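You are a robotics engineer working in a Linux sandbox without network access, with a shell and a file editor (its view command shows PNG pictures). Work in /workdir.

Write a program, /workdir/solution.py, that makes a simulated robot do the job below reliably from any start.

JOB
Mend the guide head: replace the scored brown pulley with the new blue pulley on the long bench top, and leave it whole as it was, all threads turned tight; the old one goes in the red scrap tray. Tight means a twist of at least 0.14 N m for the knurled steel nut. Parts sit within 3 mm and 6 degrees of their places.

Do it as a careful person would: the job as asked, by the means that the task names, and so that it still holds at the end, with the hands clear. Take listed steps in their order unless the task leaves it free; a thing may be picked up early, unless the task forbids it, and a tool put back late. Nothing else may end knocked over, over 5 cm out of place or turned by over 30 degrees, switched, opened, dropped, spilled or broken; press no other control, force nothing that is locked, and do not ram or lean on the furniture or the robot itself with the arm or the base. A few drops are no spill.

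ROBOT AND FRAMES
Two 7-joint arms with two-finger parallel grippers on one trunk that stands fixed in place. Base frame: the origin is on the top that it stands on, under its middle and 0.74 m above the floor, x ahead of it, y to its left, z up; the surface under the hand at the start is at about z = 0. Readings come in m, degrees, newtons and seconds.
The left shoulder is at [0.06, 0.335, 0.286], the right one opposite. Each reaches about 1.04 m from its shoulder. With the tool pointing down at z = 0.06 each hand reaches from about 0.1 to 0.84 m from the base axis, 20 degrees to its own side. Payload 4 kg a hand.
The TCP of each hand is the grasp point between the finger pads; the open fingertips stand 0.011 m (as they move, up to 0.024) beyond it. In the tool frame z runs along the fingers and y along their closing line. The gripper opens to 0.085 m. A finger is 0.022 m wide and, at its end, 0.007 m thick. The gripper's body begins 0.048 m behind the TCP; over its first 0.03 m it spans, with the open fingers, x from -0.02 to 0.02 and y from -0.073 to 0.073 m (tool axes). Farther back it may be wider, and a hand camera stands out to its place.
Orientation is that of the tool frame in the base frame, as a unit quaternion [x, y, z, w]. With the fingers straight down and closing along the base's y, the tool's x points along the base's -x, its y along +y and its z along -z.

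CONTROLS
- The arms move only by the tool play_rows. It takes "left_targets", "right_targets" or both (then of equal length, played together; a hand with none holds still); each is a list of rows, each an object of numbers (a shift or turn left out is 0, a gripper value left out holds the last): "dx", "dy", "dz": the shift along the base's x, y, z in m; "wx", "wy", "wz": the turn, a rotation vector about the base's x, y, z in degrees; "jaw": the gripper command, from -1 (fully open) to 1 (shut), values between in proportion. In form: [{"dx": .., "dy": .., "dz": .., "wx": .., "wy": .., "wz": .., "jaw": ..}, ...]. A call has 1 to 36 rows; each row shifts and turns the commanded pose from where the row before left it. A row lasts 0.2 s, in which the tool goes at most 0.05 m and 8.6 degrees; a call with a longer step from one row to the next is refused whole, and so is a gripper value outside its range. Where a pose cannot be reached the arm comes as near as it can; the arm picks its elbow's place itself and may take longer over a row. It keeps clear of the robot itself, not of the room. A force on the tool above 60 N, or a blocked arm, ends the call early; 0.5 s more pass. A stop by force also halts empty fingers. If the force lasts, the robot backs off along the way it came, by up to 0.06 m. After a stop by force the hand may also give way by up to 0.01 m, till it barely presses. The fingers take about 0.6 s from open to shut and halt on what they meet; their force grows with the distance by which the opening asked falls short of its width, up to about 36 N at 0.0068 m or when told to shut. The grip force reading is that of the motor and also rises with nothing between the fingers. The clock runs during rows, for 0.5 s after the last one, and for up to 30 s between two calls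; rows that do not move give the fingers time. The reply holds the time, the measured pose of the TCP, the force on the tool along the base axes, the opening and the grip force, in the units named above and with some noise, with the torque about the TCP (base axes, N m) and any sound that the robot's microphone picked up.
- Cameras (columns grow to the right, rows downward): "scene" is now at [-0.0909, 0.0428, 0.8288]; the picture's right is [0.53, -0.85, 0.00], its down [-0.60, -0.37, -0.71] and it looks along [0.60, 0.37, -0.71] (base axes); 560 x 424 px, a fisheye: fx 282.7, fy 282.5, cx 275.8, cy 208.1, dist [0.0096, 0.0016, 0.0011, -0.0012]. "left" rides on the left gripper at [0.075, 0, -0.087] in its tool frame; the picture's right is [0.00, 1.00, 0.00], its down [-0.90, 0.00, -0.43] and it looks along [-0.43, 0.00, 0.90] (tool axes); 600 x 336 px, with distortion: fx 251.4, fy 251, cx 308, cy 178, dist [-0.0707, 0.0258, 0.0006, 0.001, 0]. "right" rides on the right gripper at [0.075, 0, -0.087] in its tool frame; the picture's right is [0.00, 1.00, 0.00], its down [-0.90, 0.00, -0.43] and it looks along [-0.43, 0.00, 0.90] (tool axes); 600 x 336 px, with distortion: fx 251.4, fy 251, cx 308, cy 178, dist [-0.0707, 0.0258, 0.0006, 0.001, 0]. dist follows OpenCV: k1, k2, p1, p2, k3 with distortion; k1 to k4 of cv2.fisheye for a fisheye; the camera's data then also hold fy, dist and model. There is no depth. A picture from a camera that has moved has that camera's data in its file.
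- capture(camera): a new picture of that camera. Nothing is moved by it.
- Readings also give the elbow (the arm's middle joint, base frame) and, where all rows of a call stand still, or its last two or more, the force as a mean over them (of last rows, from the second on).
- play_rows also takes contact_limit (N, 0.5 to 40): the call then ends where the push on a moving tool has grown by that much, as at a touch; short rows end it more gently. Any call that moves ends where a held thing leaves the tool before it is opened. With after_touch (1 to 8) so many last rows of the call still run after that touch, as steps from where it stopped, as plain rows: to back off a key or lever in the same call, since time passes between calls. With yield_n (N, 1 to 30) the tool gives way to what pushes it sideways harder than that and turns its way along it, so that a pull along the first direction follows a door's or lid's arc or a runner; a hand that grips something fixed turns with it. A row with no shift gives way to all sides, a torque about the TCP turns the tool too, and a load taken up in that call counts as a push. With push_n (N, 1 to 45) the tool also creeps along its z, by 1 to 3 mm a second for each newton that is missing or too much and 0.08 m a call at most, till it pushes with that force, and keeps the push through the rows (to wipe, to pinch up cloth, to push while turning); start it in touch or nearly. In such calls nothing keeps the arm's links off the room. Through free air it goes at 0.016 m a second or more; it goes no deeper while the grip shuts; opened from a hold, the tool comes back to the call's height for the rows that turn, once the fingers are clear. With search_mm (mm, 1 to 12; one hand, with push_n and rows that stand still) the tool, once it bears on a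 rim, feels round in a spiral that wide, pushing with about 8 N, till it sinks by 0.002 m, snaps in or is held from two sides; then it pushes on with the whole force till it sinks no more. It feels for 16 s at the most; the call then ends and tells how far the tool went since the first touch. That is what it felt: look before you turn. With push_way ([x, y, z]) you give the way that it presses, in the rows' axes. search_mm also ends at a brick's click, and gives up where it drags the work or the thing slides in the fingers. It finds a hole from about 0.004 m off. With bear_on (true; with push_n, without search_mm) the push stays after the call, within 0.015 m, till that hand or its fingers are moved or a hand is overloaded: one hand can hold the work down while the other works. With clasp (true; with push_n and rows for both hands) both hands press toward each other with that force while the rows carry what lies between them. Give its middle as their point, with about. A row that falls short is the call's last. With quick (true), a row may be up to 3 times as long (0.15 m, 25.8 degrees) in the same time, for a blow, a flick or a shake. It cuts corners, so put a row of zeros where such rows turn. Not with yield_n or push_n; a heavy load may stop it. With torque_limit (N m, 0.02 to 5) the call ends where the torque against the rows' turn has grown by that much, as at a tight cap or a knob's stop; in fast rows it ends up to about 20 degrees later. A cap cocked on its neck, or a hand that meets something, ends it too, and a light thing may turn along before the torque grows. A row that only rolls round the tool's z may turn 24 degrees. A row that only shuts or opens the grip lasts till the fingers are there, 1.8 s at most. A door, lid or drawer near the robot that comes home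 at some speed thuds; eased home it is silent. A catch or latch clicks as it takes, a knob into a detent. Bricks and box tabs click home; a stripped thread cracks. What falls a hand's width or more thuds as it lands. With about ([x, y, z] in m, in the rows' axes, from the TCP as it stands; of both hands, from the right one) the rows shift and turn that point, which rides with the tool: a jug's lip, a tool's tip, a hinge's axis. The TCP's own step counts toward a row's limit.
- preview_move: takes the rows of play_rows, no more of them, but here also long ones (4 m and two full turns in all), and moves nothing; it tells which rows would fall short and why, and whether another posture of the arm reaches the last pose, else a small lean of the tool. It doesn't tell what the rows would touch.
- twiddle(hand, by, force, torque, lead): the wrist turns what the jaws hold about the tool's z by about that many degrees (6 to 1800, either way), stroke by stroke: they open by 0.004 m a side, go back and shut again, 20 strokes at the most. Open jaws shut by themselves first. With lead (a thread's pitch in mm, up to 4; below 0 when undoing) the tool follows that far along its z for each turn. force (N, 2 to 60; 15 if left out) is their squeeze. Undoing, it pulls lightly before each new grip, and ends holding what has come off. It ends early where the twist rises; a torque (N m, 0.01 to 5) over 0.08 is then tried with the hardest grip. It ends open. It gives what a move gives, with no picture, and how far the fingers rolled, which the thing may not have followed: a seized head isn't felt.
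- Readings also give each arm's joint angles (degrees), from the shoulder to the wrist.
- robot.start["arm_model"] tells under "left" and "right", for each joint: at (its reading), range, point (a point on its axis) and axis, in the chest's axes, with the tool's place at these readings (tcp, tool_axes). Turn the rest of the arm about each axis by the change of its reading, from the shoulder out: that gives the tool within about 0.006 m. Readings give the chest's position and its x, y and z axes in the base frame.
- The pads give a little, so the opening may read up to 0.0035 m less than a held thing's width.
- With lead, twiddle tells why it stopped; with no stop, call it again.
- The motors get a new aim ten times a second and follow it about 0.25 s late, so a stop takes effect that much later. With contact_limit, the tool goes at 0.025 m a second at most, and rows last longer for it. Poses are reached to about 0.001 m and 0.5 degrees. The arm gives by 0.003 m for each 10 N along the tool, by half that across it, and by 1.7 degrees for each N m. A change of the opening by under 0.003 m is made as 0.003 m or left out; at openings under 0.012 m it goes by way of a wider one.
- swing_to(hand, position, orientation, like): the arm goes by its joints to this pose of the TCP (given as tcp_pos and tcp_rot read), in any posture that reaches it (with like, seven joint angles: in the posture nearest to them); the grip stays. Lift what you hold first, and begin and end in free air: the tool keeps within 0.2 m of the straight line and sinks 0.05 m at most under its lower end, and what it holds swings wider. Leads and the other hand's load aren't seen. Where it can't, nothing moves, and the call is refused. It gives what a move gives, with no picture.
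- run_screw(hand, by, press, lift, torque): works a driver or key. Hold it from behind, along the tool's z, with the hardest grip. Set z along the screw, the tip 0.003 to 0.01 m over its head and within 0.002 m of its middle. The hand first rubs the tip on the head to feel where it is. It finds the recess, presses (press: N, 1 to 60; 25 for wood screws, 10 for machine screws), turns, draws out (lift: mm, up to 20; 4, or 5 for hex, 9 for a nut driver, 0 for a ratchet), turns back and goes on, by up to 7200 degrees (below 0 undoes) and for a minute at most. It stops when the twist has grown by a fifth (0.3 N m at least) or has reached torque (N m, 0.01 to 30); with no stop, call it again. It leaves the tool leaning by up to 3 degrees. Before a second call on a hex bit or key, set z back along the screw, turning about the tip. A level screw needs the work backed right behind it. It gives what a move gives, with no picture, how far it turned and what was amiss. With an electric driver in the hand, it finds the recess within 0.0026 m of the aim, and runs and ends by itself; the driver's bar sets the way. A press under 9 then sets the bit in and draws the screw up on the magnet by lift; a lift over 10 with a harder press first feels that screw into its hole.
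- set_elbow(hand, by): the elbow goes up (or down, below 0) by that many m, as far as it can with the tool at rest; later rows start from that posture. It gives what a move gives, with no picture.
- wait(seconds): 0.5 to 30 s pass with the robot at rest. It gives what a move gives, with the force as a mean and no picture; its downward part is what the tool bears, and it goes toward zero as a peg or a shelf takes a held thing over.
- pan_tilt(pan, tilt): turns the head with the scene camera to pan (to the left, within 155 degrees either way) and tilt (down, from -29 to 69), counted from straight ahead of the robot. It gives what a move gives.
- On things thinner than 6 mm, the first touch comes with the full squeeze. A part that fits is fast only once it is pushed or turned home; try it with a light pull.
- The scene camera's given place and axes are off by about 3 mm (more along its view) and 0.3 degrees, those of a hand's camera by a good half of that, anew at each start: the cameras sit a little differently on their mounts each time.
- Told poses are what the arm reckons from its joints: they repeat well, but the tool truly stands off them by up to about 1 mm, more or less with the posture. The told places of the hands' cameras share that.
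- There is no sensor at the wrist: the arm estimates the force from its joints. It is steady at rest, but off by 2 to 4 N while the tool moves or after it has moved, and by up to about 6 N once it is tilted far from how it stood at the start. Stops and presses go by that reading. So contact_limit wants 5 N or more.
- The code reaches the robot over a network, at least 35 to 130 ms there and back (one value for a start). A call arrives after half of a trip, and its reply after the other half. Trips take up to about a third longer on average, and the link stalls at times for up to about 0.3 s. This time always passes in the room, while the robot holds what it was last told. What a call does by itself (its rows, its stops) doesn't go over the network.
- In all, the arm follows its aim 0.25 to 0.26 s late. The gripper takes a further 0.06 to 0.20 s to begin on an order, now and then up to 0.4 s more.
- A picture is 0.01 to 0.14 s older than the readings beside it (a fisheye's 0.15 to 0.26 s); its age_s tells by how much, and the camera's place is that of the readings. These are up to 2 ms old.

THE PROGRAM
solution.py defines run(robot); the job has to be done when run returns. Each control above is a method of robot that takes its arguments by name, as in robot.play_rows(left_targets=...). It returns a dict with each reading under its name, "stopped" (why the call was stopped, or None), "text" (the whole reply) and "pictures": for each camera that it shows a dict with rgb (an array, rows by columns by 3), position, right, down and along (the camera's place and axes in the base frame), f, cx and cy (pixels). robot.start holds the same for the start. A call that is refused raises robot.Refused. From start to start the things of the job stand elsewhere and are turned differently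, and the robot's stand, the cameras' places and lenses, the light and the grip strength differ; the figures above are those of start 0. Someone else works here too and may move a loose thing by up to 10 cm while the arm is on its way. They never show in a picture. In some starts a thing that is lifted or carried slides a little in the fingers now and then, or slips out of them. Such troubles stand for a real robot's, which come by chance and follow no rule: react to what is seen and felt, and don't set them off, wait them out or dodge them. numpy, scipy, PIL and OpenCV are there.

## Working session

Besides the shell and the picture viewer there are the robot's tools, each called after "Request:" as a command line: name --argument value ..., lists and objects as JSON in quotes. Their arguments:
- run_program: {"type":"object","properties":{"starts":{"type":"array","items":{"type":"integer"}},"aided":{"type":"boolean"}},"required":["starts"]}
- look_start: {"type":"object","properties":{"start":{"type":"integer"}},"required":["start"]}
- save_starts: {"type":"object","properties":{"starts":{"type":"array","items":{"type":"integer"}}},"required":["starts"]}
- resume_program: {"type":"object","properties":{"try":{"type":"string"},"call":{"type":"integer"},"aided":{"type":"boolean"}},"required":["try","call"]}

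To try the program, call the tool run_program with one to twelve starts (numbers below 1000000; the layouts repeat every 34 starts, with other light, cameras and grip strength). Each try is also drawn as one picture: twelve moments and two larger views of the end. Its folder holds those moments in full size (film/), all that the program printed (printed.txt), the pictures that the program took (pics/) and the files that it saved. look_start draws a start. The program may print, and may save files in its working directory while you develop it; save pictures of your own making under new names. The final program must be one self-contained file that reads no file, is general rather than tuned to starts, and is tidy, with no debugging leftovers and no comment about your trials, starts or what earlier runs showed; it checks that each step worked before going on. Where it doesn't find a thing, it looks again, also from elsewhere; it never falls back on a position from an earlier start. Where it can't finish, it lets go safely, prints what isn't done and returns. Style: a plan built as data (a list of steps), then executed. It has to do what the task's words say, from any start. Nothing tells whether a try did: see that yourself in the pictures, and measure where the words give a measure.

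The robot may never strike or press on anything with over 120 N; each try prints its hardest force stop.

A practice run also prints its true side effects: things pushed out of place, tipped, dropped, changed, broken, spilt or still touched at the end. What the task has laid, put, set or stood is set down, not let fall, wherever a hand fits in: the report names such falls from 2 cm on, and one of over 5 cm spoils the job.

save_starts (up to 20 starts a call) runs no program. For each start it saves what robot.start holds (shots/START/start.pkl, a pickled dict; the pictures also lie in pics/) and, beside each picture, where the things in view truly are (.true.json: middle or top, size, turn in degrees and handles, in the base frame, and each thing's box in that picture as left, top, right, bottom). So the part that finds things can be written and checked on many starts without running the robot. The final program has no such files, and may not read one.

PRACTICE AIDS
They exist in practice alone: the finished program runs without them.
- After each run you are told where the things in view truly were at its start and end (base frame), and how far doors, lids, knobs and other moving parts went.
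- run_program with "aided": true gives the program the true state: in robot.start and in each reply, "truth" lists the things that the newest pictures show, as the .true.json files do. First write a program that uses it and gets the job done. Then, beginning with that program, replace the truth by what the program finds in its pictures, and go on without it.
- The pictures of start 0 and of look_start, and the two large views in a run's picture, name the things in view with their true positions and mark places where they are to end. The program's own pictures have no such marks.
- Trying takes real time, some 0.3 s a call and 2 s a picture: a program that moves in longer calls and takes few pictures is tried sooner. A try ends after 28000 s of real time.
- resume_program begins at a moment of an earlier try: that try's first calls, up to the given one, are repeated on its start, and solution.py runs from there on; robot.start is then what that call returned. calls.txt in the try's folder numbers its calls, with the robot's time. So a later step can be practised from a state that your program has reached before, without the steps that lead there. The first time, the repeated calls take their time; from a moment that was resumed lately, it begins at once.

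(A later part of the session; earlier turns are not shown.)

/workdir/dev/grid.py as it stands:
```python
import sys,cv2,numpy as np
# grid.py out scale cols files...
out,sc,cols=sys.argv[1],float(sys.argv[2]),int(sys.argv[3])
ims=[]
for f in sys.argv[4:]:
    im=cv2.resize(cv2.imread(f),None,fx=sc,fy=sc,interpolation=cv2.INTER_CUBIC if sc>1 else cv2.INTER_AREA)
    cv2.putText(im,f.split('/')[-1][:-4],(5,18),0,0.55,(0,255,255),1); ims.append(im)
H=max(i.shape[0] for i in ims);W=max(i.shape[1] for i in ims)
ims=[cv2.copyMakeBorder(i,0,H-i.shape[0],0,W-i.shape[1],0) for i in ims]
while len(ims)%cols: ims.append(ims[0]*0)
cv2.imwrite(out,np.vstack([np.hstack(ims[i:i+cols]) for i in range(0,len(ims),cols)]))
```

Request:
run_program --starts '[0]' --aided true

```text
start 0: the program ran to its end; ended at 230 s after 42 calls; force stops 0; side effects: none; picture: runs/004_start0/film.png
truly, at the start (base frame, m): blue pulley middle [0.379, 0.393, 0.039], turned -135.0 degrees; blue pulley middle [0.369, 0.272, 0.009], turned 59.0 degrees; blue pulley middle [0.286, 0.3, 0.039], turned -135.0 degrees; black bridge bar middle [0.332, 0.346, 0.065], turned -135.0 degrees; knurled steel nut middle [0.379, 0.393, 0.078], turned -135.0 degrees; knurled steel nut middle [0.286, 0.3, 0.078], turned -135.0 degrees; yellow axle cap middle [0.332, 0.346, 0.077], turned -135.0 degrees; scored brown pulley middle [0.332, 0.346, 0.039], turned -135.0 degrees; head scrap top [0.544, 0.502, 0.004], turned -135.0 degrees; leaflet middle [0.55, 0.148, 0.133], turned -131.0 degrees; red scrap tray middle [0.544, 0.502, 0.018], turned -135.0 degrees
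truly, at the end (base frame, m): blue pulley middle [0.379, 0.393, 0.039], turned -135.0 degrees; blue pulley middle [0.369, 0.272, 0.009], turned 59.0 degrees; blue pulley middle [0.286, 0.3, 0.039], turned -135.0 degrees; black bridge bar middle [0.332, 0.346, 0.065], turned -135.0 degrees; knurled steel nut middle [0.379, 0.393, 0.085], turned -5.0 degrees; knurled steel nut middle [0.286, 0.3, 0.078], turned -135.0 degrees; yellow axle cap middle [0.325, 0.524, 0.008], turned -135.0 degrees; scored brown pulley middle [0.332, 0.346, 0.039], turned -135.0 degrees; head scrap top [0.544, 0.502, 0.004], turned -135.0 degrees; red scrap tray middle [0.544, 0.502, 0.018], turned -135.0 degrees; leaflet middle [0.55, 0.148, 0.133], turned -131.0 degrees
 w 0.0188 36.3 j7 -114.9 None []
pull t 27.7 p [0.3327, 0.3462, 0.0965] e [-45.3  -0.    0.1] F [1.8, 0.4, -20.1] T [0.01, -0.17, 0.03] w 0.0188 35.8 j7 -115.0 None []
pull t 28.6 p [0.3336, 0.3461, 0.1052] e [-45.3  -0.    0.1] F [-0.5, 0.5, -0.1] T [0.05, -0.06, -0.06] w 0.0188 35.7 j7 -116.2 None ['heard: pop']
pull t 29.6 p [0.333, 0.3462, 0.1063] e [-45.3  -0.    0.1] F [-1.0, 0.7, -0.4] T [-0.01, -0.16, -0.01] w 0.0188 35.7 j7 -116.4 None []
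pull t 30.5 p [0.3328, 0.3461, 0.1084] e [-45.3  -0.    0.1] F [-0.7, 0.4, -0.3] T [0.02, -0.09, -0.05] w 0.0188 35.8 j7 -116.7 None []
pull t 31.5 p [0.3323, 0.3462, 0.1105] e [-45.3  -0.    0.1] F [-0.6, 0.7, -0.8] T [-0.01, -0.02, -0.02] w 0.0188 36.2 j7 -117.1 None []
pull t 32.4 p [0.3332, 0.3468, 0.1129] e [-45.3  -0.    0.1] F [-1.0, 0.4, -0.8] T [0.04, -0.19, -0.06] w 0.0188 35.4 j7 -117.3 None []
up t 33.4 p [0.332, 0.3455, 0.1297] e [-44.8  -0.    0.1] F [-0.4, 1.0, -0.6] T [-0.14, -0.02, -0.19] w 0.0188 35.9 j7 -120.7 None []
     yellow axle cap [0.332, 0.346, 0.11] -135.0 0
set t 39.5 p [0.3248, 0.5237, 0.0271] e [-45.3   0.3  -0.1] F [0.1, 1.2, 1.6] T [-0.13, 0.07, -0.01] w 0.0188 36.1 j7 -71.7 stopped in row 6 (left hand): the force on the tool changed by as much as was asked; the commanded pose now lies on the row's line, as far along as the tool got ["stopped in row 6 (left hand): the force on the tool changed by as much as was asked; the commanded pose now lies on the row's line, as far along as the tool got"]
     yellow axle cap [0.325, 0.524, 0.008] -135.0 0
at nut t 46.3 p [0.3796, 0.3935, 0.0982] e [-89.7  -0.   -0.2] F [0.7, 0.4, -0.2] T [-0.2, 0.0, 0.02] w 0.04 0.0 j7 -67.5 None []
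tw t 85.8 p [0.3788, 0.3933, 0.0987] e [-89.6  -0.2  -0.3] F [-0.2, -0.2, 0.7] T [0.11, -0.1, 0.01] w 0.0371 0.2 j7 -63.2 None ['fingers rolled: -360.0', 'strokes: 4']
     knurled steel nut [0.379, 0.393, 0.08] -135.0 0
     knurled steel nut [0.286, 0.3, 0.078] -135.0 0
tw t 156.9 p [0.3785, 0.3935, 0.1015] e [-89.8  -0.3  -0.8] F [-0.3, 1.2, -0.6] T [-0.18, -0.01, 0.03] w 0.0365 0.0 j7 -58.5 None ['fingers rolled: -720.0', 'strokes: 6']
     knurled steel nut [0.379, 0.393, 0.082] -135.0 0
     knurled steel nut [0.286, 0.3, 0.078] -135.0 0
tw t 229.9 p [0.3789, 0.3936, 0.1045] e [40.1 -0.4 -0.2] F [0.1, 0.2, -0.5] T [0.01, -0.04, -0.08] w 0.0371 0.1 j7 -161.0 None ['fingers rolled: -850.0', 'strokes: 6']
     knurled steel nut [0.379, 0.393, 0.085] -5.0 0
     knurled steel nut [0.286, 0.3, 0.078] -135.0 0
```

```bash
cd /workdir; head -16 runs/004_start0/printed.txt | cut -c1-220; ls runs/004_start0/pics/*.png
```

```text
over t 2.0 p [0.3254, 0.523, 0.2] e [-45.   -0.1  -0. ] F [-0.2, 0.1, 0.0] T [-0.05, -0.02, -0.11] w 0.0 26.2 j7 -91.1 None []
low t 3.7 p [0.3252, 0.5237, 0.0398] e [-44.9  -0.1  -0. ] F [0.0, 1.3, 0.6] T [-0.2, 0.01, 0.0] w 0.0 25.9 j7 -74.3 None []
touch shut t 6.3 p [0.3252, 0.5236, 0.0239] e [-44.9  -0.1  -0. ] F [-0.3, 0.8, 2.3] T [-0.03, 0.08, 0.08] w 0.0 26.5 j7 -72.7 stopped in row 11 (left hand): the force on the tool changed by as much as was asked; the com
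low t 9.9 p [0.3249, 0.5235, 0.04] e [-44.9   0.4   0. ] F [0.2, 1.2, 0.3] T [-0.15, 0.07, -0.05] w 0.0496 0.0 j7 -74.6 None []
touch 50 t 12.9 p [0.3256, 0.5231, 0.021] e [-44.9   0.4   0. ] F [-1.5, 0.9, 1.6] T [-0.07, -0.16, 0.18] w 0.0496 0.0 j7 -72.8 stopped in row 12 (left hand): the force on the tool changed by as much as was asked; the co
low t 14.9 p [0.3248, 0.5238, 0.0402] e [-45.2  -0.4   0.1] F [-0.5, 0.5, 0.0] T [0.05, 0.02, -0.15] w 0.0853 0.1 j7 -73.2 None []
touch open t 19.0 p [0.3252, 0.5239, 0.0106] e [-45.2   0.   -0.1] F [0.6, -0.2, 1.9] T [0.02, 0.07, 0.03] w 0.0853 0.0 j7 -70.7 stopped in row 18 (left hand): the force on the tool changed by as much as was asked; the c
above cap t 21.9 p [0.3328, 0.3468, 0.1398] e [-45.3   0.2   0.1] F [0.8, 2.0, 0.5] T [-0.3, 0.22, -0.06] w 0.0403 0.1 j7 -121.7 None []
at cap t 22.9 p [0.3321, 0.3467, 0.0957] e [-44.8  -0.2  -0.3] F [-0.7, 0.0, 1.0] T [0.04, -0.19, -0.03] w 0.0403 0.2 j7 -114.0 None []
at cap t 23.6 p [0.3332, 0.3468, 0.0968] e [-44.8   0.1   0.1] F [-0.8, -0.2, 0.2] T [0.04, -0.2, -0.02] w 0.0403 0.0 j7 -115.2 None []
shut t 24.8 p [0.3327, 0.3463, 0.0967] e [-45.3   0.1  -0.1] F [-2.2, -2.0, 0.7] T [-0.02, -0.1, 0.03] w 0.0188 36.0 j7 -114.7 None []
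pull t 25.8 p [0.3327, 0.3462, 0.0965] e [-45.3  -0.    0.1] F [-0.2, -0.2, -6.1] T [0.01, -0.14, 0.03] w 0.0188 36.1 j7 -114.9 None []
pull t 26.7 p [0.3327, 0.3462, 0.0965] e [-45.3  -0.    0.1] F [0.9, 0.3, -13.2] T [0.01, -0.16, 0.03] w 0.0188 36.3 j7 -114.9 None []
pull t 27.7 p [0.3327, 0.3462, 0.0965] e [-45.3  -0.    0.1] F [1.8, 0.4, -20.1] T [0.01, -0.17, 0.03] w 0.0188 35.8 j7 -115.0 None []
pull t 28.6 p [0.3336, 0.3461, 0.1052] e [-45.3  -0.    0.1] F [-0.5, 0.5, -0.1] T [0.05, -0.06, -0.06] w 0.0188 35.7 j7 -116.2 None ['heard: pop']
pull t 29.6 p [0.333, 0.3462, 0.1063] e [-45.3  -0.    0.1] F [-1.0, 0.7, -0.4] T [-0.01, -0.16, -0.01] w 0.0188 35.7 j7 -116.4 None []
runs/004_start0/pics/000_left.png
runs/004_start0/pics/000_right.png
runs/004_start0/pics/000_scene.png
runs/004_start0/pics/018_left.png
runs/004_start0/pics/031_left.png
runs/004_start0/pics/039_left.png
runs/004_start0/pics/043_left.png
runs/004_start0/pics/046_left.png
runs/004_start0/pics/049_left.png
runs/004_start0/pics/052_left.png
```

```bash
cd /workdir; tail -8 runs/004_start0/calls.txt; cat > dev/lib0.py <<'E'
import numpy as np, cv2
from scipy.spatial.transform import Rotation as Rot
class Arm:
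    def __init__(s, robot, hand):
        s.r=robot; s.h=hand; s.upd(robot.start); s.sync()
    def sync(s): s.cp=s.p.copy(); s.cR=s.R
    def upd(s,rep):
        s.last=rep; s.p=np.array(rep[s.h+'_tcp_pos']); s.R=Rot.from_quat(rep[s.h+'_tcp_rot']); return rep
    def say(s,tag):
        r=s.last;h=s.h
        e=(s.R*Rot.from_quat([0,1,0,0]).inv()).as_euler('zyx',degrees=True)
        known=('t:','left_','right_','chest','head pan','right joints','left joints')
        extra=[l[:150] for l in r['text'].split('\n') if not l.startswith(known)]
        print(tag,'t',r['t'],'p',r[h+'_tcp_pos'],'err',((s.p-s.cp)*1e3).round(1),'e',e.round(1),'F',r[h+'_force'],'T',r[h+'_torque'],'w',r[h+'_width'],r[h+'_gripper_force'],'j7',r[h+'_joint angles'][6],extra)
    def rows(s,rows,**k):
        rep=s.upd(s.r.play_rows(**{s.h+'_targets':rows},**k))
        for r in rows:
            s.cp=s.cp+[r.get(a,0) for a in('dx','dy','dz')]
            s.cR=Rot.from_rotvec([r.get(a,0) for a in('wx','wy','wz')],degrees=True)*s.cR
        if rep['stopped'] or 'push_n' in k or 'yield_n' in k: s.sync()
        return rep
    def go(s,p=None,R=None,jaw=None,step=0.04,**k):
        p=s.cp if p is None else np.array(p,float); R=s.cR if R is None else R
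        d=p-s.cp; w=np.degrees((R*s.cR.inv()).as_rotvec())
        n=int(max(1,np.ceil(np.linalg.norm(d)/step),np.ceil(np.linalg.norm(w)/8)))
        row=dict(dx=d[0]/n,dy=d[1]/n,dz=d[2]/n,wx=w[0]/n,wy=w[1]/n,wz=w[2]/n)
        if jaw is not None: row['jaw']=jaw
        while n>0:
            m=min(n,36); rep=s.rows([row]*m,**k); n-=m
            if rep['stopped']: break
        return rep
    def jaw(s,j): return s.rows([dict(jaw=j)])
    def tw(s,**k):
        s.upd(s.r.twiddle(hand=s.h,**k)); s.sync(); s.say('tw'); return s.last
    def cap(s,cam=None):
        r=s.r.capture(camera=cam or s.h)
        return r
def J(w): return 1-2*w/0.085
def down(yaw,lean=0):
    return Rot.from_euler('z',yaw,degrees=True)*Rot.from_quat([0,1,0,0])*Rot.from_euler('y',lean,degrees=True)
CAM=np.array([0.075,0,-0.087]); ALONG=np.array([-0.428,0,0.904])
def look_pose(target,R,dist):
    return np.array(target)-R.apply(CAM+ALONG*dist)
def tr(r,*names):
    for t in r.get('truth',[]) if not isinstance(r.get('truth'),dict) else r['truth']['things']:
        if any(n in t['name'] for n in names): print('    ',t['name'],t.get('centre'),t['yaw'],t.get('tilt'))
U=np.array([1,1,0])/2**.5; V=np.array([-1,1,0])/2**.5; Z=np.array([0,0,1.])
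C=0.48*U+0.01*V
E
cat dev/lib0.py > solution.py; cat >> solution.py <<'E'
def run(robot):
    L=Arm(robot,'left')
    N=C+0.066*U
    L.go(None,down(-30)); L.go(N+L.cp[2]*Z,down(-135)); L.say('back')
    for i in range(4):
        r=L.tw(by=-720,force=20,lead=-1.25); tr(L.cap(),'nut')
        if r['left_width']<0.028: break
    L.go(L.cp+0.03*Z); L.say('up'); tr(L.cap(),'nut')
    L.go(L.cp+0.02*Z,down(-45)); L.go(C+0.15*Z+0.02*V); L.cap()
E
```

```text
35 46.3 s play_rows
36 46.3 s capture
37 85.8 s twiddle
38 85.8 s capture
39 156.9 s twiddle
40 156.9 s capture
41 229.9 s twiddle
42 229.9 s capture
```

Request:
resume_program --try "004_start0" --call 42 --aided true

```text
start 0: the program ran to its end; ended at 267 s after 9 calls; force stops 0; side effects: head nut0 is still touched; picture: runs/005_start0/film.png
truly, at the start (base frame, m): blue pulley middle [0.379, 0.393, 0.039], turned -135.0 degrees; blue pulley middle [0.369, 0.272, 0.009], turned 59.0 degrees; blue pulley middle [0.286, 0.3, 0.039], turned -135.0 degrees; black bridge bar middle [0.332, 0.346, 0.065], turned -135.0 degrees; knurled steel nut middle [0.379, 0.393, 0.078], turned -135.0 degrees; knurled steel nut middle [0.286, 0.3, 0.078], turned -135.0 degrees; yellow axle cap middle [0.332, 0.346, 0.077], turned -135.0 degrees; scored brown pulley middle [0.332, 0.346, 0.039], turned -135.0 degrees; head scrap top [0.544, 0.502, 0.004], turned -135.0 degrees; leaflet middle [0.55, 0.148, 0.133], turned -131.0 degrees; red scrap tray middle [0.544, 0.502, 0.018], turned -135.0 degrees
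truly, at the end (base frame, m): blue pulley middle [0.379, 0.393, 0.039], turned -135.0 degrees; brass spacer middle [0.379, 0.393, 0.054], turned -135.0 degrees; blue pulley middle [0.369, 0.272, 0.009], turned 59.0 degrees; brass spacer middle [0.332, 0.346, 0.054], turned -135.0 degrees; blue pulley middle [0.286, 0.3, 0.039], turned -135.0 degrees; brass spacer middle [0.286, 0.3, 0.054], turned -135.0 degrees; black bridge bar middle [0.332, 0.346, 0.065], turned -135.0 degrees; knurled steel nut middle [0.318, 0.359, 0.13], turned -94.0 degrees; knurled steel nut middle [0.286, 0.3, 0.078], turned -135.0 degrees; yellow axle cap middle [0.325, 0.524, 0.008], turned -135.0 degrees; scored brown pulley middle [0.332, 0.346, 0.039], turned -135.0 degrees; head scrap top [0.544, 0.502, 0.004], turned -135.0 degrees; red scrap tray middle [0.544, 0.502, 0.018], turned -135.0 degrees; leaflet middle [0.55, 0.148, 0.133], turned -131.0 degrees
back t 235.7 p [0.379, 0.393, 0.1048] err [-0.  -0.2  0.3] e [-135.1   -0.2    0.2] F [-0.2, 0.6, 0.1] T [-0.04, 0.08, -0.02] w 0.0371 0.0 j7 -23.2 []
tw t 260.9 p [0.3789, 0.3925, 0.1106] err [0. 0. 0.] e [44.8  0.   0.1] F [-0.4, 0.0, -1.2] T [-0.06, 0.06, -0.09] w 0.0244 35.3 j7 -163.1 ['fingers rolled: -360.0', 'strokes: 3', 'stopped: it has come off its thread and is still held']
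     knurled steel nut [0.379, 0.393, 0.091] -4.0 0
     knurled steel nut [0.286, 0.3, 0.078] -135.0 0
up t 262.5 p [0.3793, 0.3921, 0.1407] err [ 0.4 -0.4  0.1] e [44.8  0.   0.1] F [-0.1, 0.4, 0.0] T [-0.17, 0.05, -0.13] w 0.0244 35.4 j7 -163.5 []
     knurled steel nut [0.38, 0.392, 0.121] -4.0 0
     knurled steel nut [0.286, 0.3, 0.078] -135.0 0
```

```bash
cd /workdir; ls runs/005_start0/pics/*.png; P=runs/005_start0/pics; Q=runs/004_start0/pics; python3 dev/grid.py dev/g.png 1.5 2 $Q/031_left.png $Q/039_left.png $(ls $P/*_left.png | tail -4)
```

```text
runs/005_start0/pics/053_left.png
runs/005_start0/pics/058_left.png
runs/005_start0/pics/060_left.png
runs/005_start0/pics/063_left.png
```

View /workdir/dev/g.png

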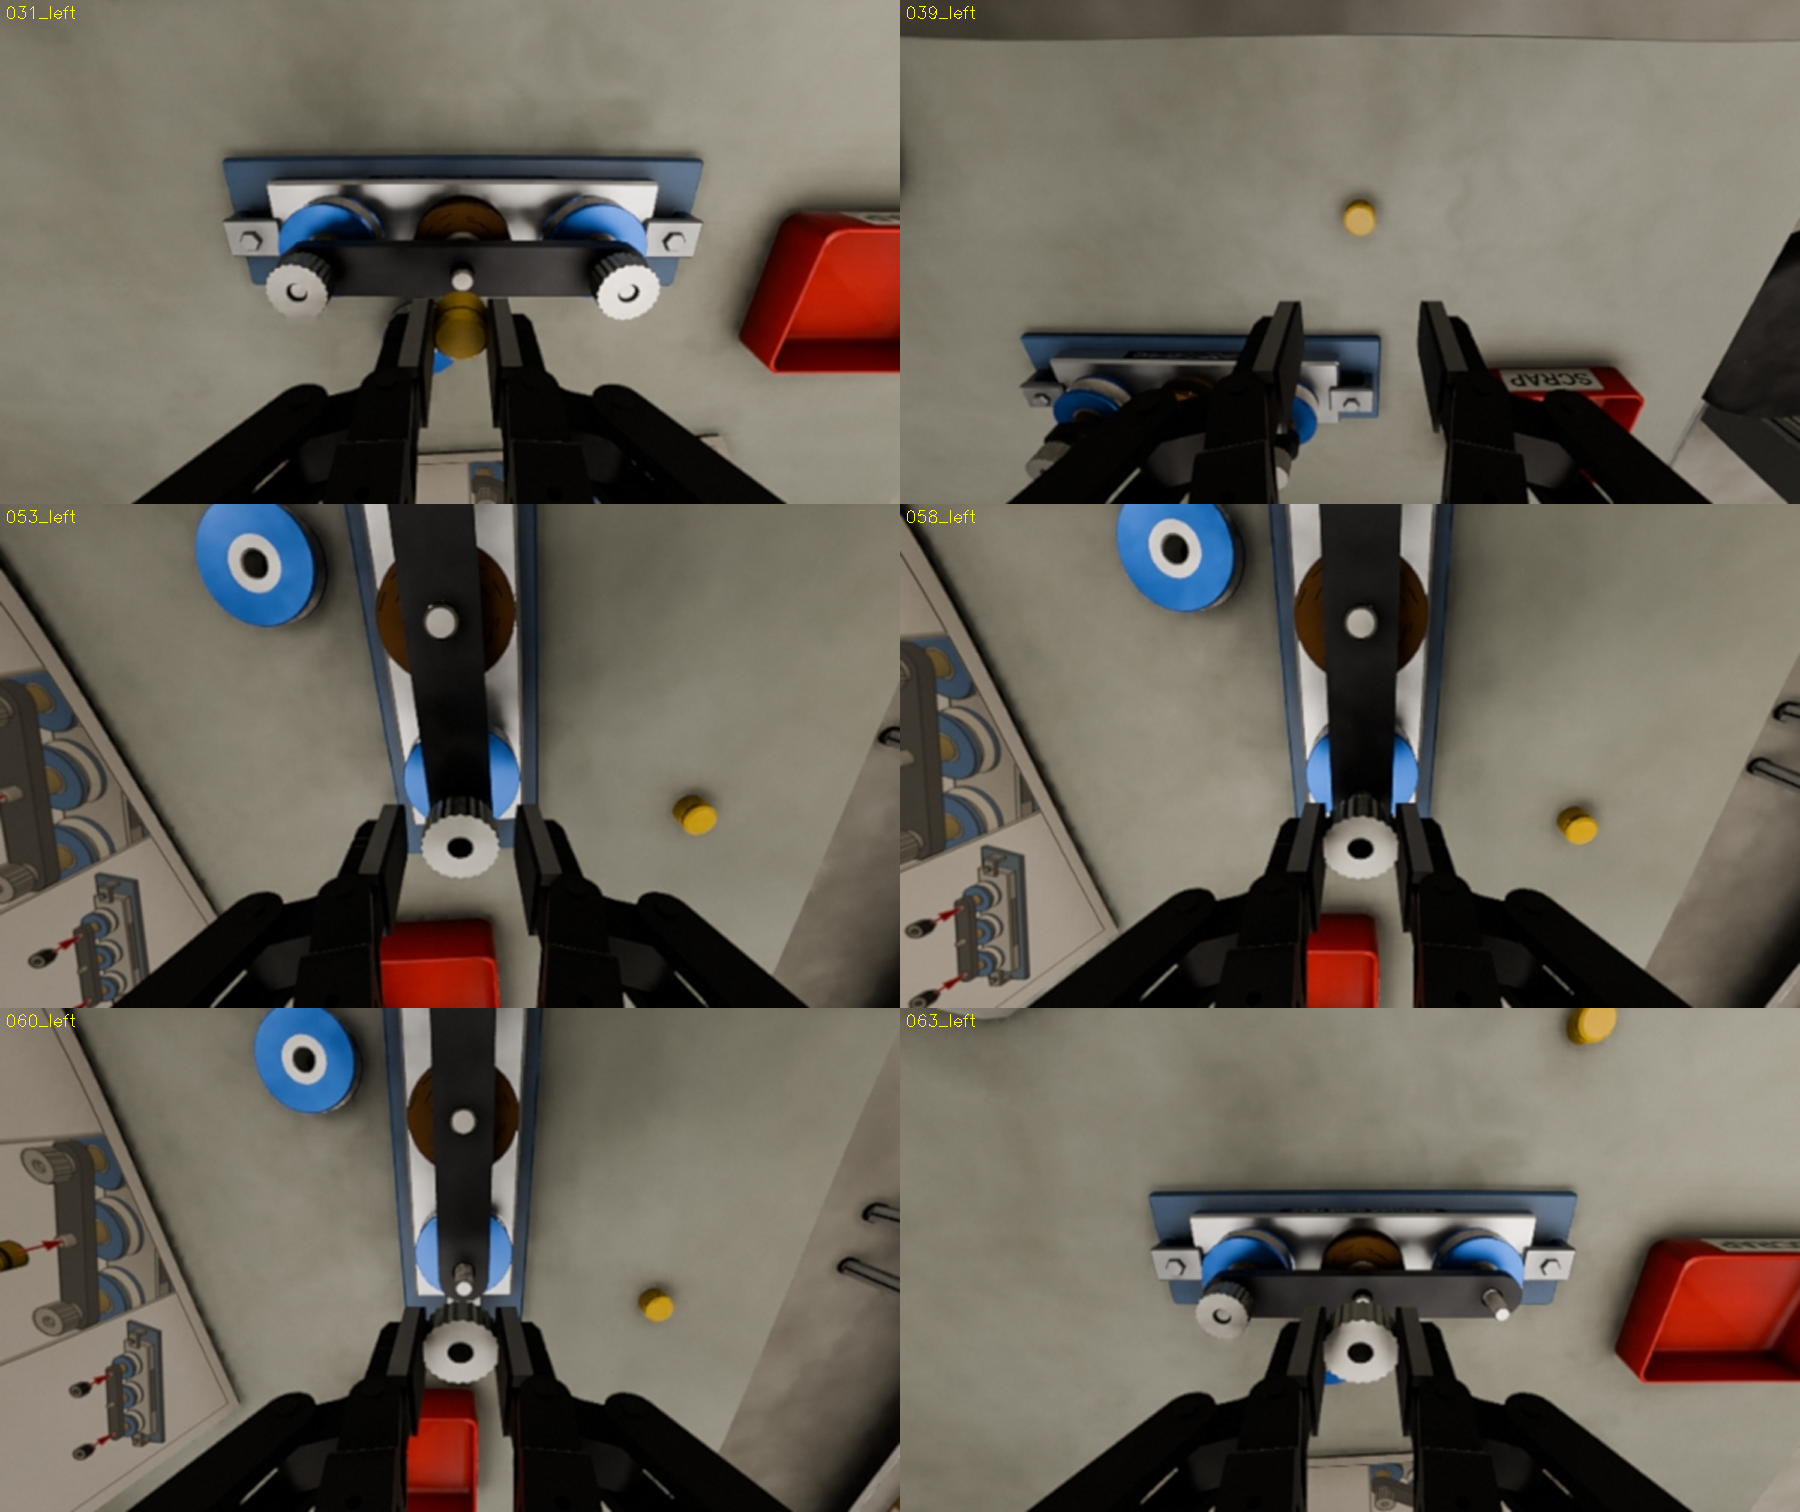

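```bash
cd /workdir; tail -3 runs/005_start0/calls.txt; cat dev/lib0.py > solution.py; cat >> solution.py <<'E'
def run(robot):
    L=Arm(robot,'left')
    R=down(-45)
    P=C+0.07*U+0.13*V
    L.go(P+0.15*Z,R); L.go(P+0.04*Z,R); L.go(P+0.02*Z,R,step=0.002,contact_limit=5); L.say('set')
    L.jaw(J(0.04)); L.go(P+0.14*Z,R); tr(L.cap(),'nut')
    N=C-0.066*U
    L.go(N+0.14*Z,down(-45)); L.say('above'); L.go(N+0.098*Z); L.say('at nut')
    L.go(None,down(-175)); L.say('turned')
    A=140;n=6
    for i in range(22):
        rows=[]
        if i:
            rows+=[dict(dz=-0.003),dict(jaw=J(0.036))]+[dict(wz=-A/n)]*n+[dict()]
        rows+=[dict(jaw=1),dict(dz=0.003)]+[dict(wz=A/n,dz=0.00125*A/360/n)]*n
        L.rows(rows); L.say('stroke%d'%i)
        if abs(L.p[2]-L.cp[2])<0.0012: break
    tr(L.cap(),'nut')
    L.go(L.cp+0.03*Z); L.say('up'); tr(L.cap(),'nut')
    P=C+0.02*U+0.13*V
    L.go(P+0.15*Z,R); L.go(P+0.04*Z,R); L.go(P+0.02*Z,R,step=0.002,contact_limit=5); L.say('set')
    L.jaw(J(0.04)); L.go(P+0.14*Z,R); tr(L.cap(),'nut')
    R=down(-135)
    L.go(C+0.15*Z,R); L.cap(); L.go(C+0.084*Z); L.say('at bar'); L.cap(); L.jaw(1); L.say('shut'); L.cap()
    L.go(C+0.12*Z,step=0.004); L.say('lifted'); tr(L.cap(),'bar')
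E
```

```text
49 265.5 s play_rows
50 266.4 s play_rows
51 266.5 s capture
```

Request:
resume_program --try "005_start0" --call 51 --aided true

```text
start 0: the program ran to its end; ended at 420 s after 48 calls; force stops 0; side effects: none; picture: runs/006_start0/film.png
truly, at the start (base frame, m): blue pulley middle [0.379, 0.393, 0.039], turned -135.0 degrees; blue pulley middle [0.369, 0.272, 0.009], turned 59.0 degrees; blue pulley middle [0.286, 0.3, 0.039], turned -135.0 degrees; black bridge bar middle [0.332, 0.346, 0.065], turned -135.0 degrees; knurled steel nut middle [0.379, 0.393, 0.078], turned -135.0 degrees; knurled steel nut middle [0.286, 0.3, 0.078], turned -135.0 degrees; yellow axle cap middle [0.332, 0.346, 0.077], turned -135.0 degrees; scored brown pulley middle [0.332, 0.346, 0.039], turned -135.0 degrees; head scrap top [0.544, 0.502, 0.004], turned -135.0 degrees; leaflet middle [0.55, 0.148, 0.133], turned -131.0 degrees; red scrap tray middle [0.544, 0.502, 0.018], turned -135.0 degrees
truly, at the end (base frame, m): blue pulley middle [0.379, 0.393, 0.039], turned -135.0 degrees; blue pulley middle [0.369, 0.272, 0.009], turned 59.0 degrees; blue pulley middle [0.286, 0.3, 0.039], turned -135.0 degrees; black bridge bar middle [0.332, 0.346, 0.065], turned -135.0 degrees; knurled steel nut middle [0.29, 0.488, 0.009], turned -91.0 degrees; knurled steel nut middle [0.255, 0.453, 0.009], turned 70.0 degrees; scored brown pulley middle [0.332, 0.346, 0.039], turned -135.0 degrees; head scrap top [0.544, 0.502, 0.004], turned -135.0 degrees; red scrap tray middle [0.544, 0.502, 0.018], turned -135.0 degrees; leaflet middle [0.55, 0.148, 0.133], turned -131.0 degrees
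 0.0249 36.0 j7 -144.9 []
stroke15 t 368.0 p [0.2859, 0.2993, 0.1103] err [ 0.2 -0.5  1.5] e [-34.9  -0.2   0.2] F [-0.5, 0.2, -1.5] T [0.15, -0.07, -0.05] w 0.0244 36.2 j7 -146.3 []
stroke16 t 373.5 p [0.286, 0.2995, 0.1111] err [ 0.3 -0.3  1.8] e [-34.8  -0.    0.1] F [-0.5, 0.7, -0.7] T [0.0, -0.12, -0.16] w 0.0249 35.7 j7 -146.4 []
stroke17 t 379.5 p [0.2862, 0.3003, 0.1117] err [0.5 0.5 1.9] e [-35.2  -0.    0.1] F [0.0, -0.2, -0.1] T [-0.03, -0.09, -0.07] w 0.0249 35.2 j7 -141.8 []
stroke18 t 385.2 p [0.2858, 0.2999, 0.1121] err [0.1 0.1 1.9] e [-34.9  -0.1   0.1] F [0.4, 1.0, -1.0] T [0.1, 0.13, -0.07] w 0.0244 36.1 j7 -142.5 []
stroke19 t 391.1 p [0.2862, 0.2996, 0.1123] err [ 0.5 -0.2  1.6] e [-34.8   0.2   0.2] F [-0.7, -0.5, -0.1] T [0.14, 0.2, -0.02] w 0.0249 35.9 j7 -144.1 []
stroke20 t 396.8 p [0.2859, 0.3001, 0.1135] err [0.2 0.3 2.3] e [-35.    0.1   0.1] F [-0.3, 0.9, -1.4] T [0.02, 0.13, -0.1] w 0.0249 35.7 j7 -144.8 []
stroke21 t 402.3 p [0.2863, 0.2996, 0.1141] err [ 0.6 -0.2  2.4] e [-34.8  -0.2  -0.1] F [0.2, 0.8, -0.9] T [-0.08, 0.06, 0.01] w 0.0249 35.5 j7 -145.0 []
     knurled steel nut [0.29, 0.488, 0.009] -91.0 0
     knurled steel nut [0.287, 0.299, 0.09] 81.0 4
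up t 403.1 p [0.2861, 0.3006, 0.1441] err [0.4 0.8 2.4] e [-35.   -0.    0.1] F [0.0, -0.6, -2.4] T [0.1, 0.02, -0.13] w 0.0249 36.1 j7 -149.4 []
     knurled steel nut [0.29, 0.488, 0.009] -91.0 0
     knurled steel nut [0.286, 0.3, 0.12] 81.0 4
set t 410.5 p [0.2553, 0.4529, 0.0338] err [0. 0. 0.] e [-45.   -0.    0.1] F [0.2, -0.1, 0.4] T [-0.07, 0.02, -0.04] w 0.0249 35.4 j7 -176.5 ["stopped in row 6 (left hand): the force on the tool changed by as much as was asked; the commanded pose now lies on the row's line, as far along as th"]
     knurled steel nut [0.29, 0.488, 0.009] -91.0 0
     knurled steel nut [0.255, 0.453, 0.009] 70.0 0
at bar t 416.8 p [0.3325, 0.3467, 0.0832] err [ 0.2  0.2 -0.8] e [-134.8    0.3    0. ] F [0.4, 0.5, -0.3] T [-0.01, 0.08, 0.07] w 0.0397 0.0 j7 -107.1 []
shut t 418.0 p [0.3325, 0.3468, 0.0835] err [ 0.2  0.3 -0.5] e [-1.348e+02  1.000e-01 -0.000e+00] F [0.3, 0.7, -0.2] T [-0.06, 0.06, 0.07] w 0.0241 35.7 j7 -107.1 []
lifted t 419.8 p [0.3321, 0.3464, 0.0979] err [0. 0. 0.] e [-1.348e+02  1.000e-01 -0.000e+00] F [-0.1, -0.7, -2.6] T [0.12, 0.06, -0.17] w 0.0099 36.2 j7 -104.1 ['stopped in row 5 (left hand): the held thing left the tool; the commanded pose is now the measured one']
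     black bridge bar [0.332, 0.346, 0.065] -135.0 0
```

```bash
cd /workdir; cut -c1-200 runs/006_start0/printed.txt | head -26; ls runs/006_start0/pics/*.png; P=runs/006_start0/pics; python3 dev/grid.py dev/g.png 1.5 2 $(ls $P/*_left.png | tail -6)
```

```text
set t 271.0 p [0.2897, 0.488, 0.0317] err [0. 0. 0.] e [-44.9   0.   -0.1] F [-0.9, 0.6, 1.4] T [-0.05, -0.1, 0.02] w 0.0241 36.3 j7 -44.4 ["stopped in row 7 (left hand): the force on the tool changed
     knurled steel nut [0.29, 0.488, 0.009] -91.0 0
     knurled steel nut [0.286, 0.3, 0.078] -135.0 0
above t 274.9 p [0.286, 0.3001, 0.1394] err [ 0.3  0.3 -0.6] e [-44.9   0.1   0. ] F [-0.1, 1.4, -1.1] T [-0.16, 0.12, 0.14] w 0.0403 0.0 j7 -125.5 []
at nut t 275.8 p [0.2859, 0.2998, 0.0975] err [ 0.2 -0.  -0.5] e [-44.9   0.2   0.1] F [0.3, 1.2, 2.0] T [0.01, 0.04, 0.06] w 0.0403 0.0 j7 -107.6 []
turned t 279.8 p [0.2863, 0.3001, 0.0978] err [ 0.6  0.3 -0.2] e [-1.751e+02 -1.000e-01 -1.000e-01] F [0.5, -0.6, 0.7] T [0.18, 0.02, -0.08] w 0.0403 0.0 j7 -3.3 []
stroke0 t 282.9 p [0.285, 0.3001, 0.099] err [-0.7  0.3 -2.5] e [-34.4  -0.    0.1] F [-3.1, 5.5, -9.4] T [0.27, 0.21, -0.23] w 0.0244 35.9 j7 -87.1 []
stroke1 t 288.6 p [0.2855, 0.2999, 0.0993] err [-0.2  0.1 -2.7] e [-34.7  -0.    0.1] F [-2.1, -0.1, -13.7] T [0.12, -0.15, -0.01] w 0.0249 36.0 j7 -105.3 []
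stroke2 t 294.4 p [0.2853, 0.3, 0.0995] err [-0.4  0.2 -3. ] e [-34.7  -0.    0.1] F [0.2, 4.0, -11.5] T [0.05, 0.03, 0.03] w 0.0249 35.9 j7 -121.8 []
stroke3 t 300.0 p [0.2847, 0.3006, 0.0997] err [-1.   0.8 -3.2] e [-34.7   0.2   0.1] F [-1.0, 2.5, -15.3] T [0.04, 0.18, -0.25] w 0.0244 35.5 j7 -132.4 []
stroke4 t 305.4 p [0.2849, 0.3004, 0.1009] err [-0.8  0.6 -2.5] e [-34.7   0.2   0.3] F [-0.8, 2.3, -10.6] T [0.13, 0.21, -0.14] w 0.0249 35.8 j7 -134.8 []
stroke5 t 311.1 p [0.285, 0.3003, 0.1013] err [-0.7  0.5 -2.6] e [-34.4  -0.1   0.2] F [-1.4, 3.5, -9.4] T [-0.21, 0.21, -0.23] w 0.0249 35.7 j7 -135.8 []
stroke6 t 316.7 p [0.2848, 0.3004, 0.1019] err [-0.9  0.6 -2.5] e [-34.9  -0.2   0.2] F [-1.3, 2.6, -11.7] T [0.07, 0.1, -0.03] w 0.0241 35.9 j7 -136.4 []
stroke7 t 322.5 p [0.2846, 0.3005, 0.1021] err [-1.1  0.7 -2.8] e [-34.9   0.1   0.1] F [-0.7, 2.2, -10.2] T [0.0, 0.11, -0.17] w 0.0249 36.0 j7 -137.9 []
stroke8 t 328.0 p [0.2853, 0.3002, 0.1033] err [-0.4  0.4 -2.1] e [-34.7   0.2   0.2] F [-1.4, 3.0, -10.0] T [0.12, 0.24, -0.18] w 0.0249 35.7 j7 -139.1 []
stroke9 t 333.7 p [0.2848, 0.3005, 0.1035] err [-0.9  0.7 -2.4] e [-34.8   0.1   0.1] F [-1.2, 2.6, -10.1] T [-0.13, 0.15, -0.15] w 0.0241 35.7 j7 -139.8 []
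stroke10 t 339.9 p [0.2848, 0.3003, 0.1043] err [-0.9  0.5 -2. ] e [-34.6   0.1   0. ] F [-1.4, 3.1, -9.6] T [0.08, 0.23, -0.02] w 0.0249 36.1 j7 -140.7 []
stroke11 t 345.4 p [0.2846, 0.3004, 0.1046] err [-1.1  0.6 -2.2] e [-34.7   0.2   0.2] F [-0.7, 2.4, -10.2] T [0.01, 0.2, -0.15] w 0.0249 35.7 j7 -141.9 []
stroke12 t 351.1 p [0.2853, 0.3002, 0.1056] err [-0.4  0.4 -1.7] e [-34.8  -0.1   0.1] F [-1.5, -0.7, -10.9] T [-0.15, -0.12, 0.0] w 0.0241 36.0 j7 -142.8 []
stroke13 t 356.8 p [0.2847, 0.3004, 0.1063] err [-1.   0.6 -1.5] e [-34.9   0.3   0.1] F [-1.0, 2.1, -9.5] T [0.12, 0.09, -0.01] w 0.0249 36.1 j7 -143.8 []
stroke14 t 362.3 p [0.2851, 0.3001, 0.1066] err [-0.6  0.3 -1.7] e [-34.6   0.1   0.1] F [-1.6, 2.9, -9.7] T [0.06, 0.07, -0.06] w 0.0249 36.0 j7 -144.9 []
stroke15 t 368.0 p [0.2859, 0.2993, 0.1103] err [ 0.2 -0.5  1.5] e [-34.9  -0.2   0.2] F [-0.5, 0.2, -1.5] T [0.15, -0.07, -0.05] w 0.0244 36.2 j7 -146.3 []
stroke16 t 373.5 p [0.286, 0.2995, 0.1111] err [ 0.3 -0.3  1.8] e [-34.8  -0.    0.1] F [-0.5, 0.7, -0.7] T [0.0, -0.12, -0.16] w 0.0249 35.7 j7 -146.4 []
stroke17 t 379.5 p [0.2862, 0.3003, 0.1117] err [0.5 0.5 1.9] e [-35.2  -0.    0.1] F [0.0, -0.2, -0.1] T [-0.03, -0.09, -0.07] w 0.0249 35.2 j7 -141.8 []
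stroke18 t 385.2 p [0.2858, 0.2999, 0.1121] err [0.1 0.1 1.9] e [-34.9  -0.1   0.1] F [0.4, 1.0, -1.0] T [0.1, 0.13, -0.07] w 0.0244 36.1 j7 -142.5 []
stroke19 t 391.1 p [0.2862, 0.2996, 0.1123] err [ 0.5 -0.2  1.6] e [-34.8   0.2   0.2] F [-0.7, -0.5, -0.1] T [0.14, 0.2, -0.02] w 0.0249 35.9 j7 -144.1 []
runs/006_start0/pics/065_left.png
runs/006_start0/pics/071_left.png
runs/006_start0/pics/104_left.png
runs/006_start0/pics/106_left.png
runs/006_start0/pics/113_left.png
runs/006_start0/pics/115_left.png
runs/006_start0/pics/117_left.png
runs/006_start0/pics/119_left.png
runs/006_start0/pics/121_left.png
```

View /workdir/dev/g.png

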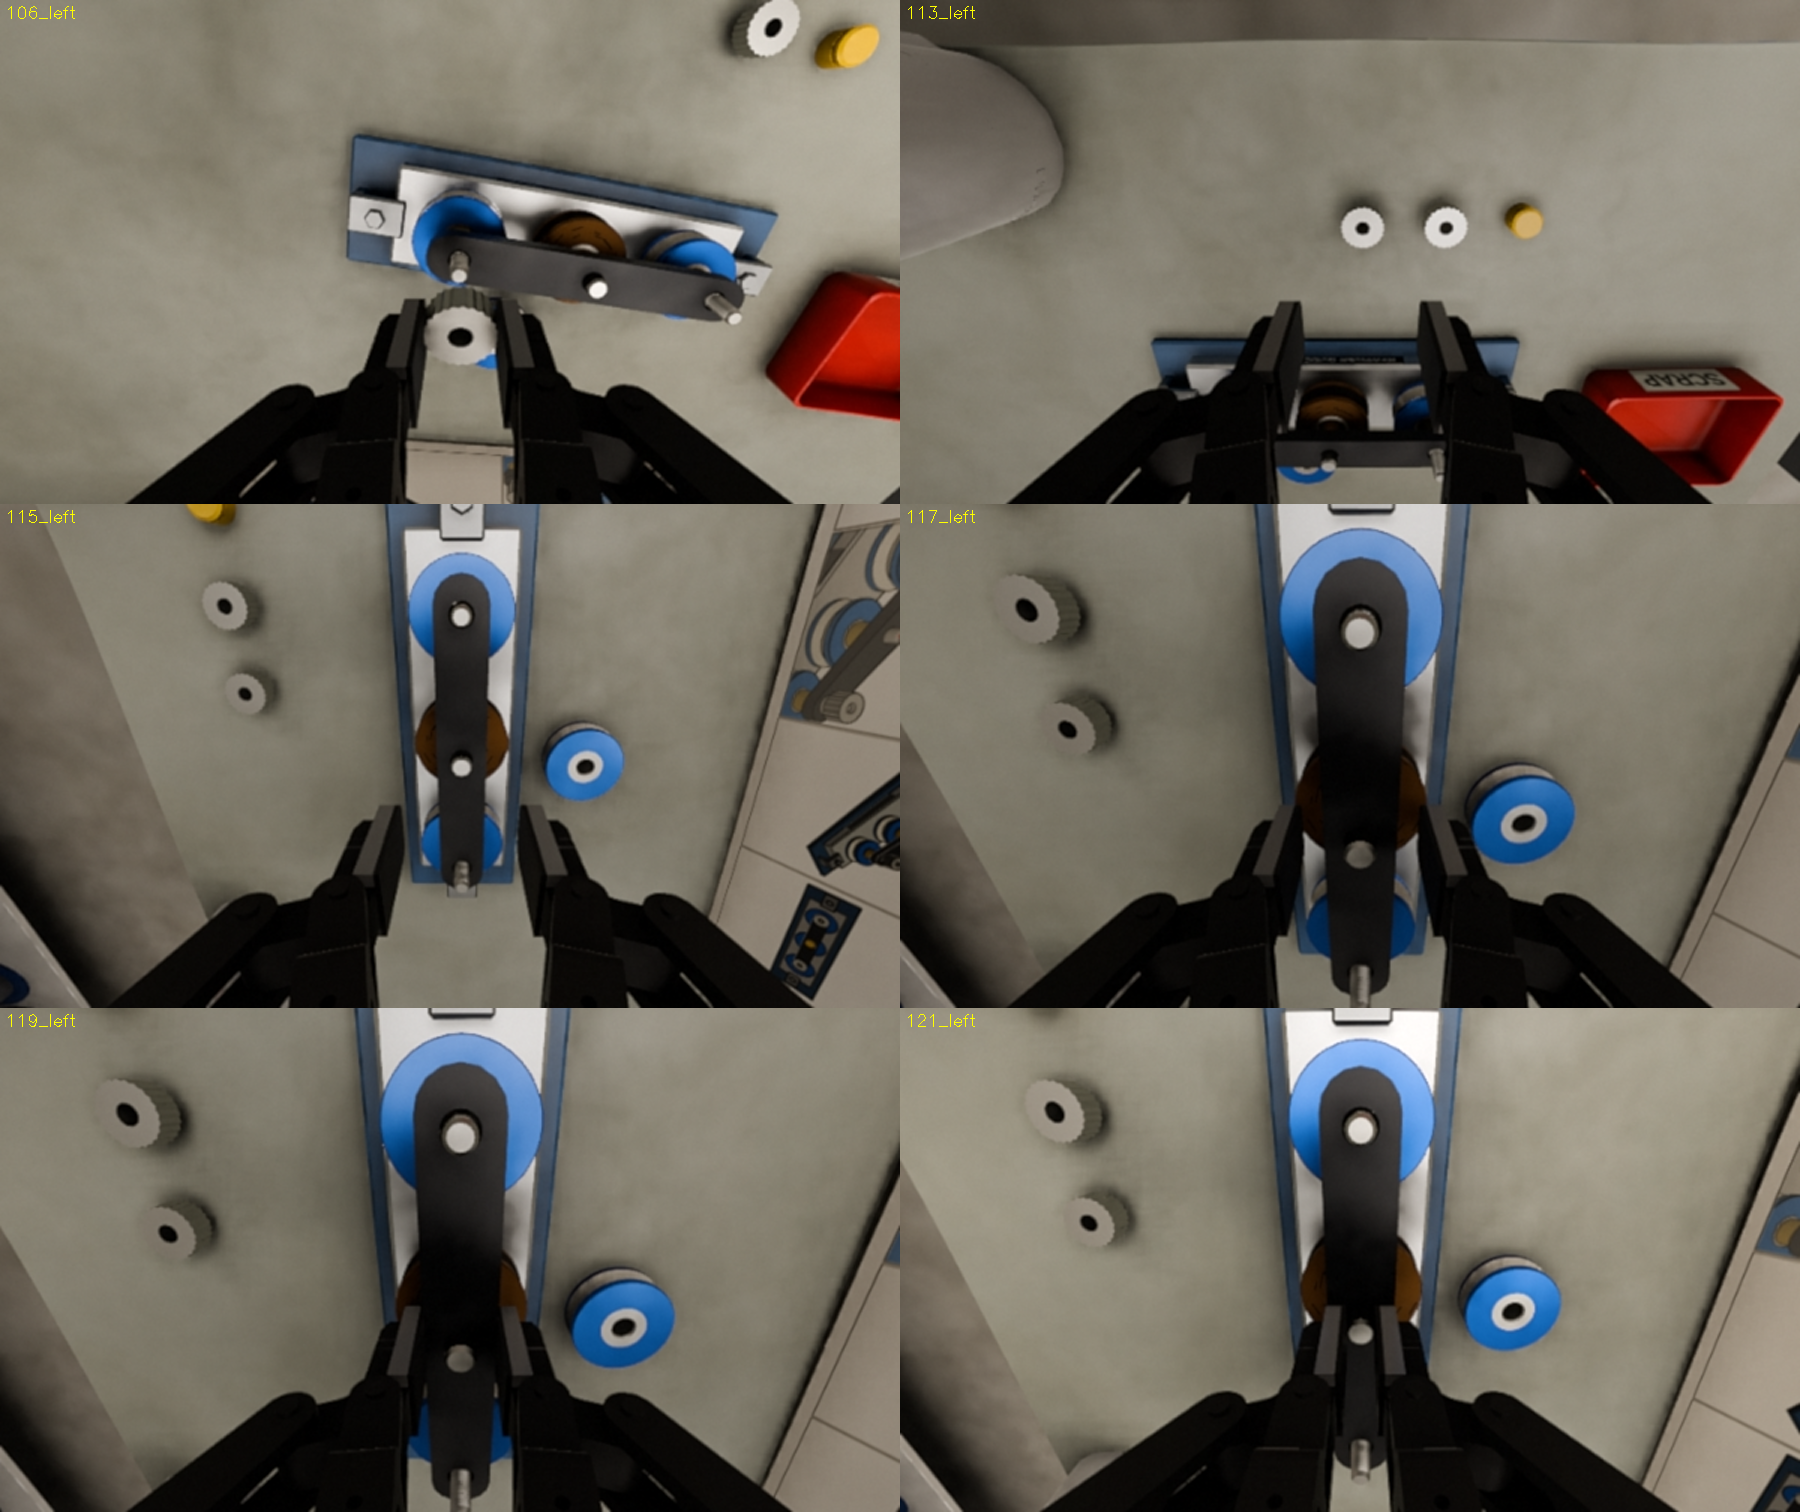

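```bash
cd /workdir; tail -9 runs/006_start0/calls.txt; python3 - <<'E'
s=open('dev/lib0.py').read()
s=s.replace("""    def rows(s,rows,**k):
""","""    def rows(s,rows,**k):
        acc={};out=[]
        for r in rows:
            o={}
            for a,v in r.items():
                if a=='jaw': o[a]=float(v); continue
                t=acc.get(a,0)+v; q=round(t,4 if a[0]=='d' else 1); acc[a]=t-q; o[a]=float(q)
            out.append(o)
        rows=out
""")
open('dev/lib0.py','w').write(s)
E
cat dev/lib0.py > solution.py; cat >> solution.py <<'E'
def run(robot):
    L=Arm(robot,'left'); L.say('start')
    for i in range(16):
        L.rows([dict(dz=0.001)]*(1 if i<8 else 3)); L.say('lift')
    tr(L.cap(),'bar')
E
```

```text
91 412.8 s capture
92 415.8 s play_rows
93 415.8 s capture
94 416.8 s play_rows
95 416.9 s capture
96 418.0 s play_rows
97 418.1 s capture
98 419.8 s play_rows
99 419.8 s capture
```

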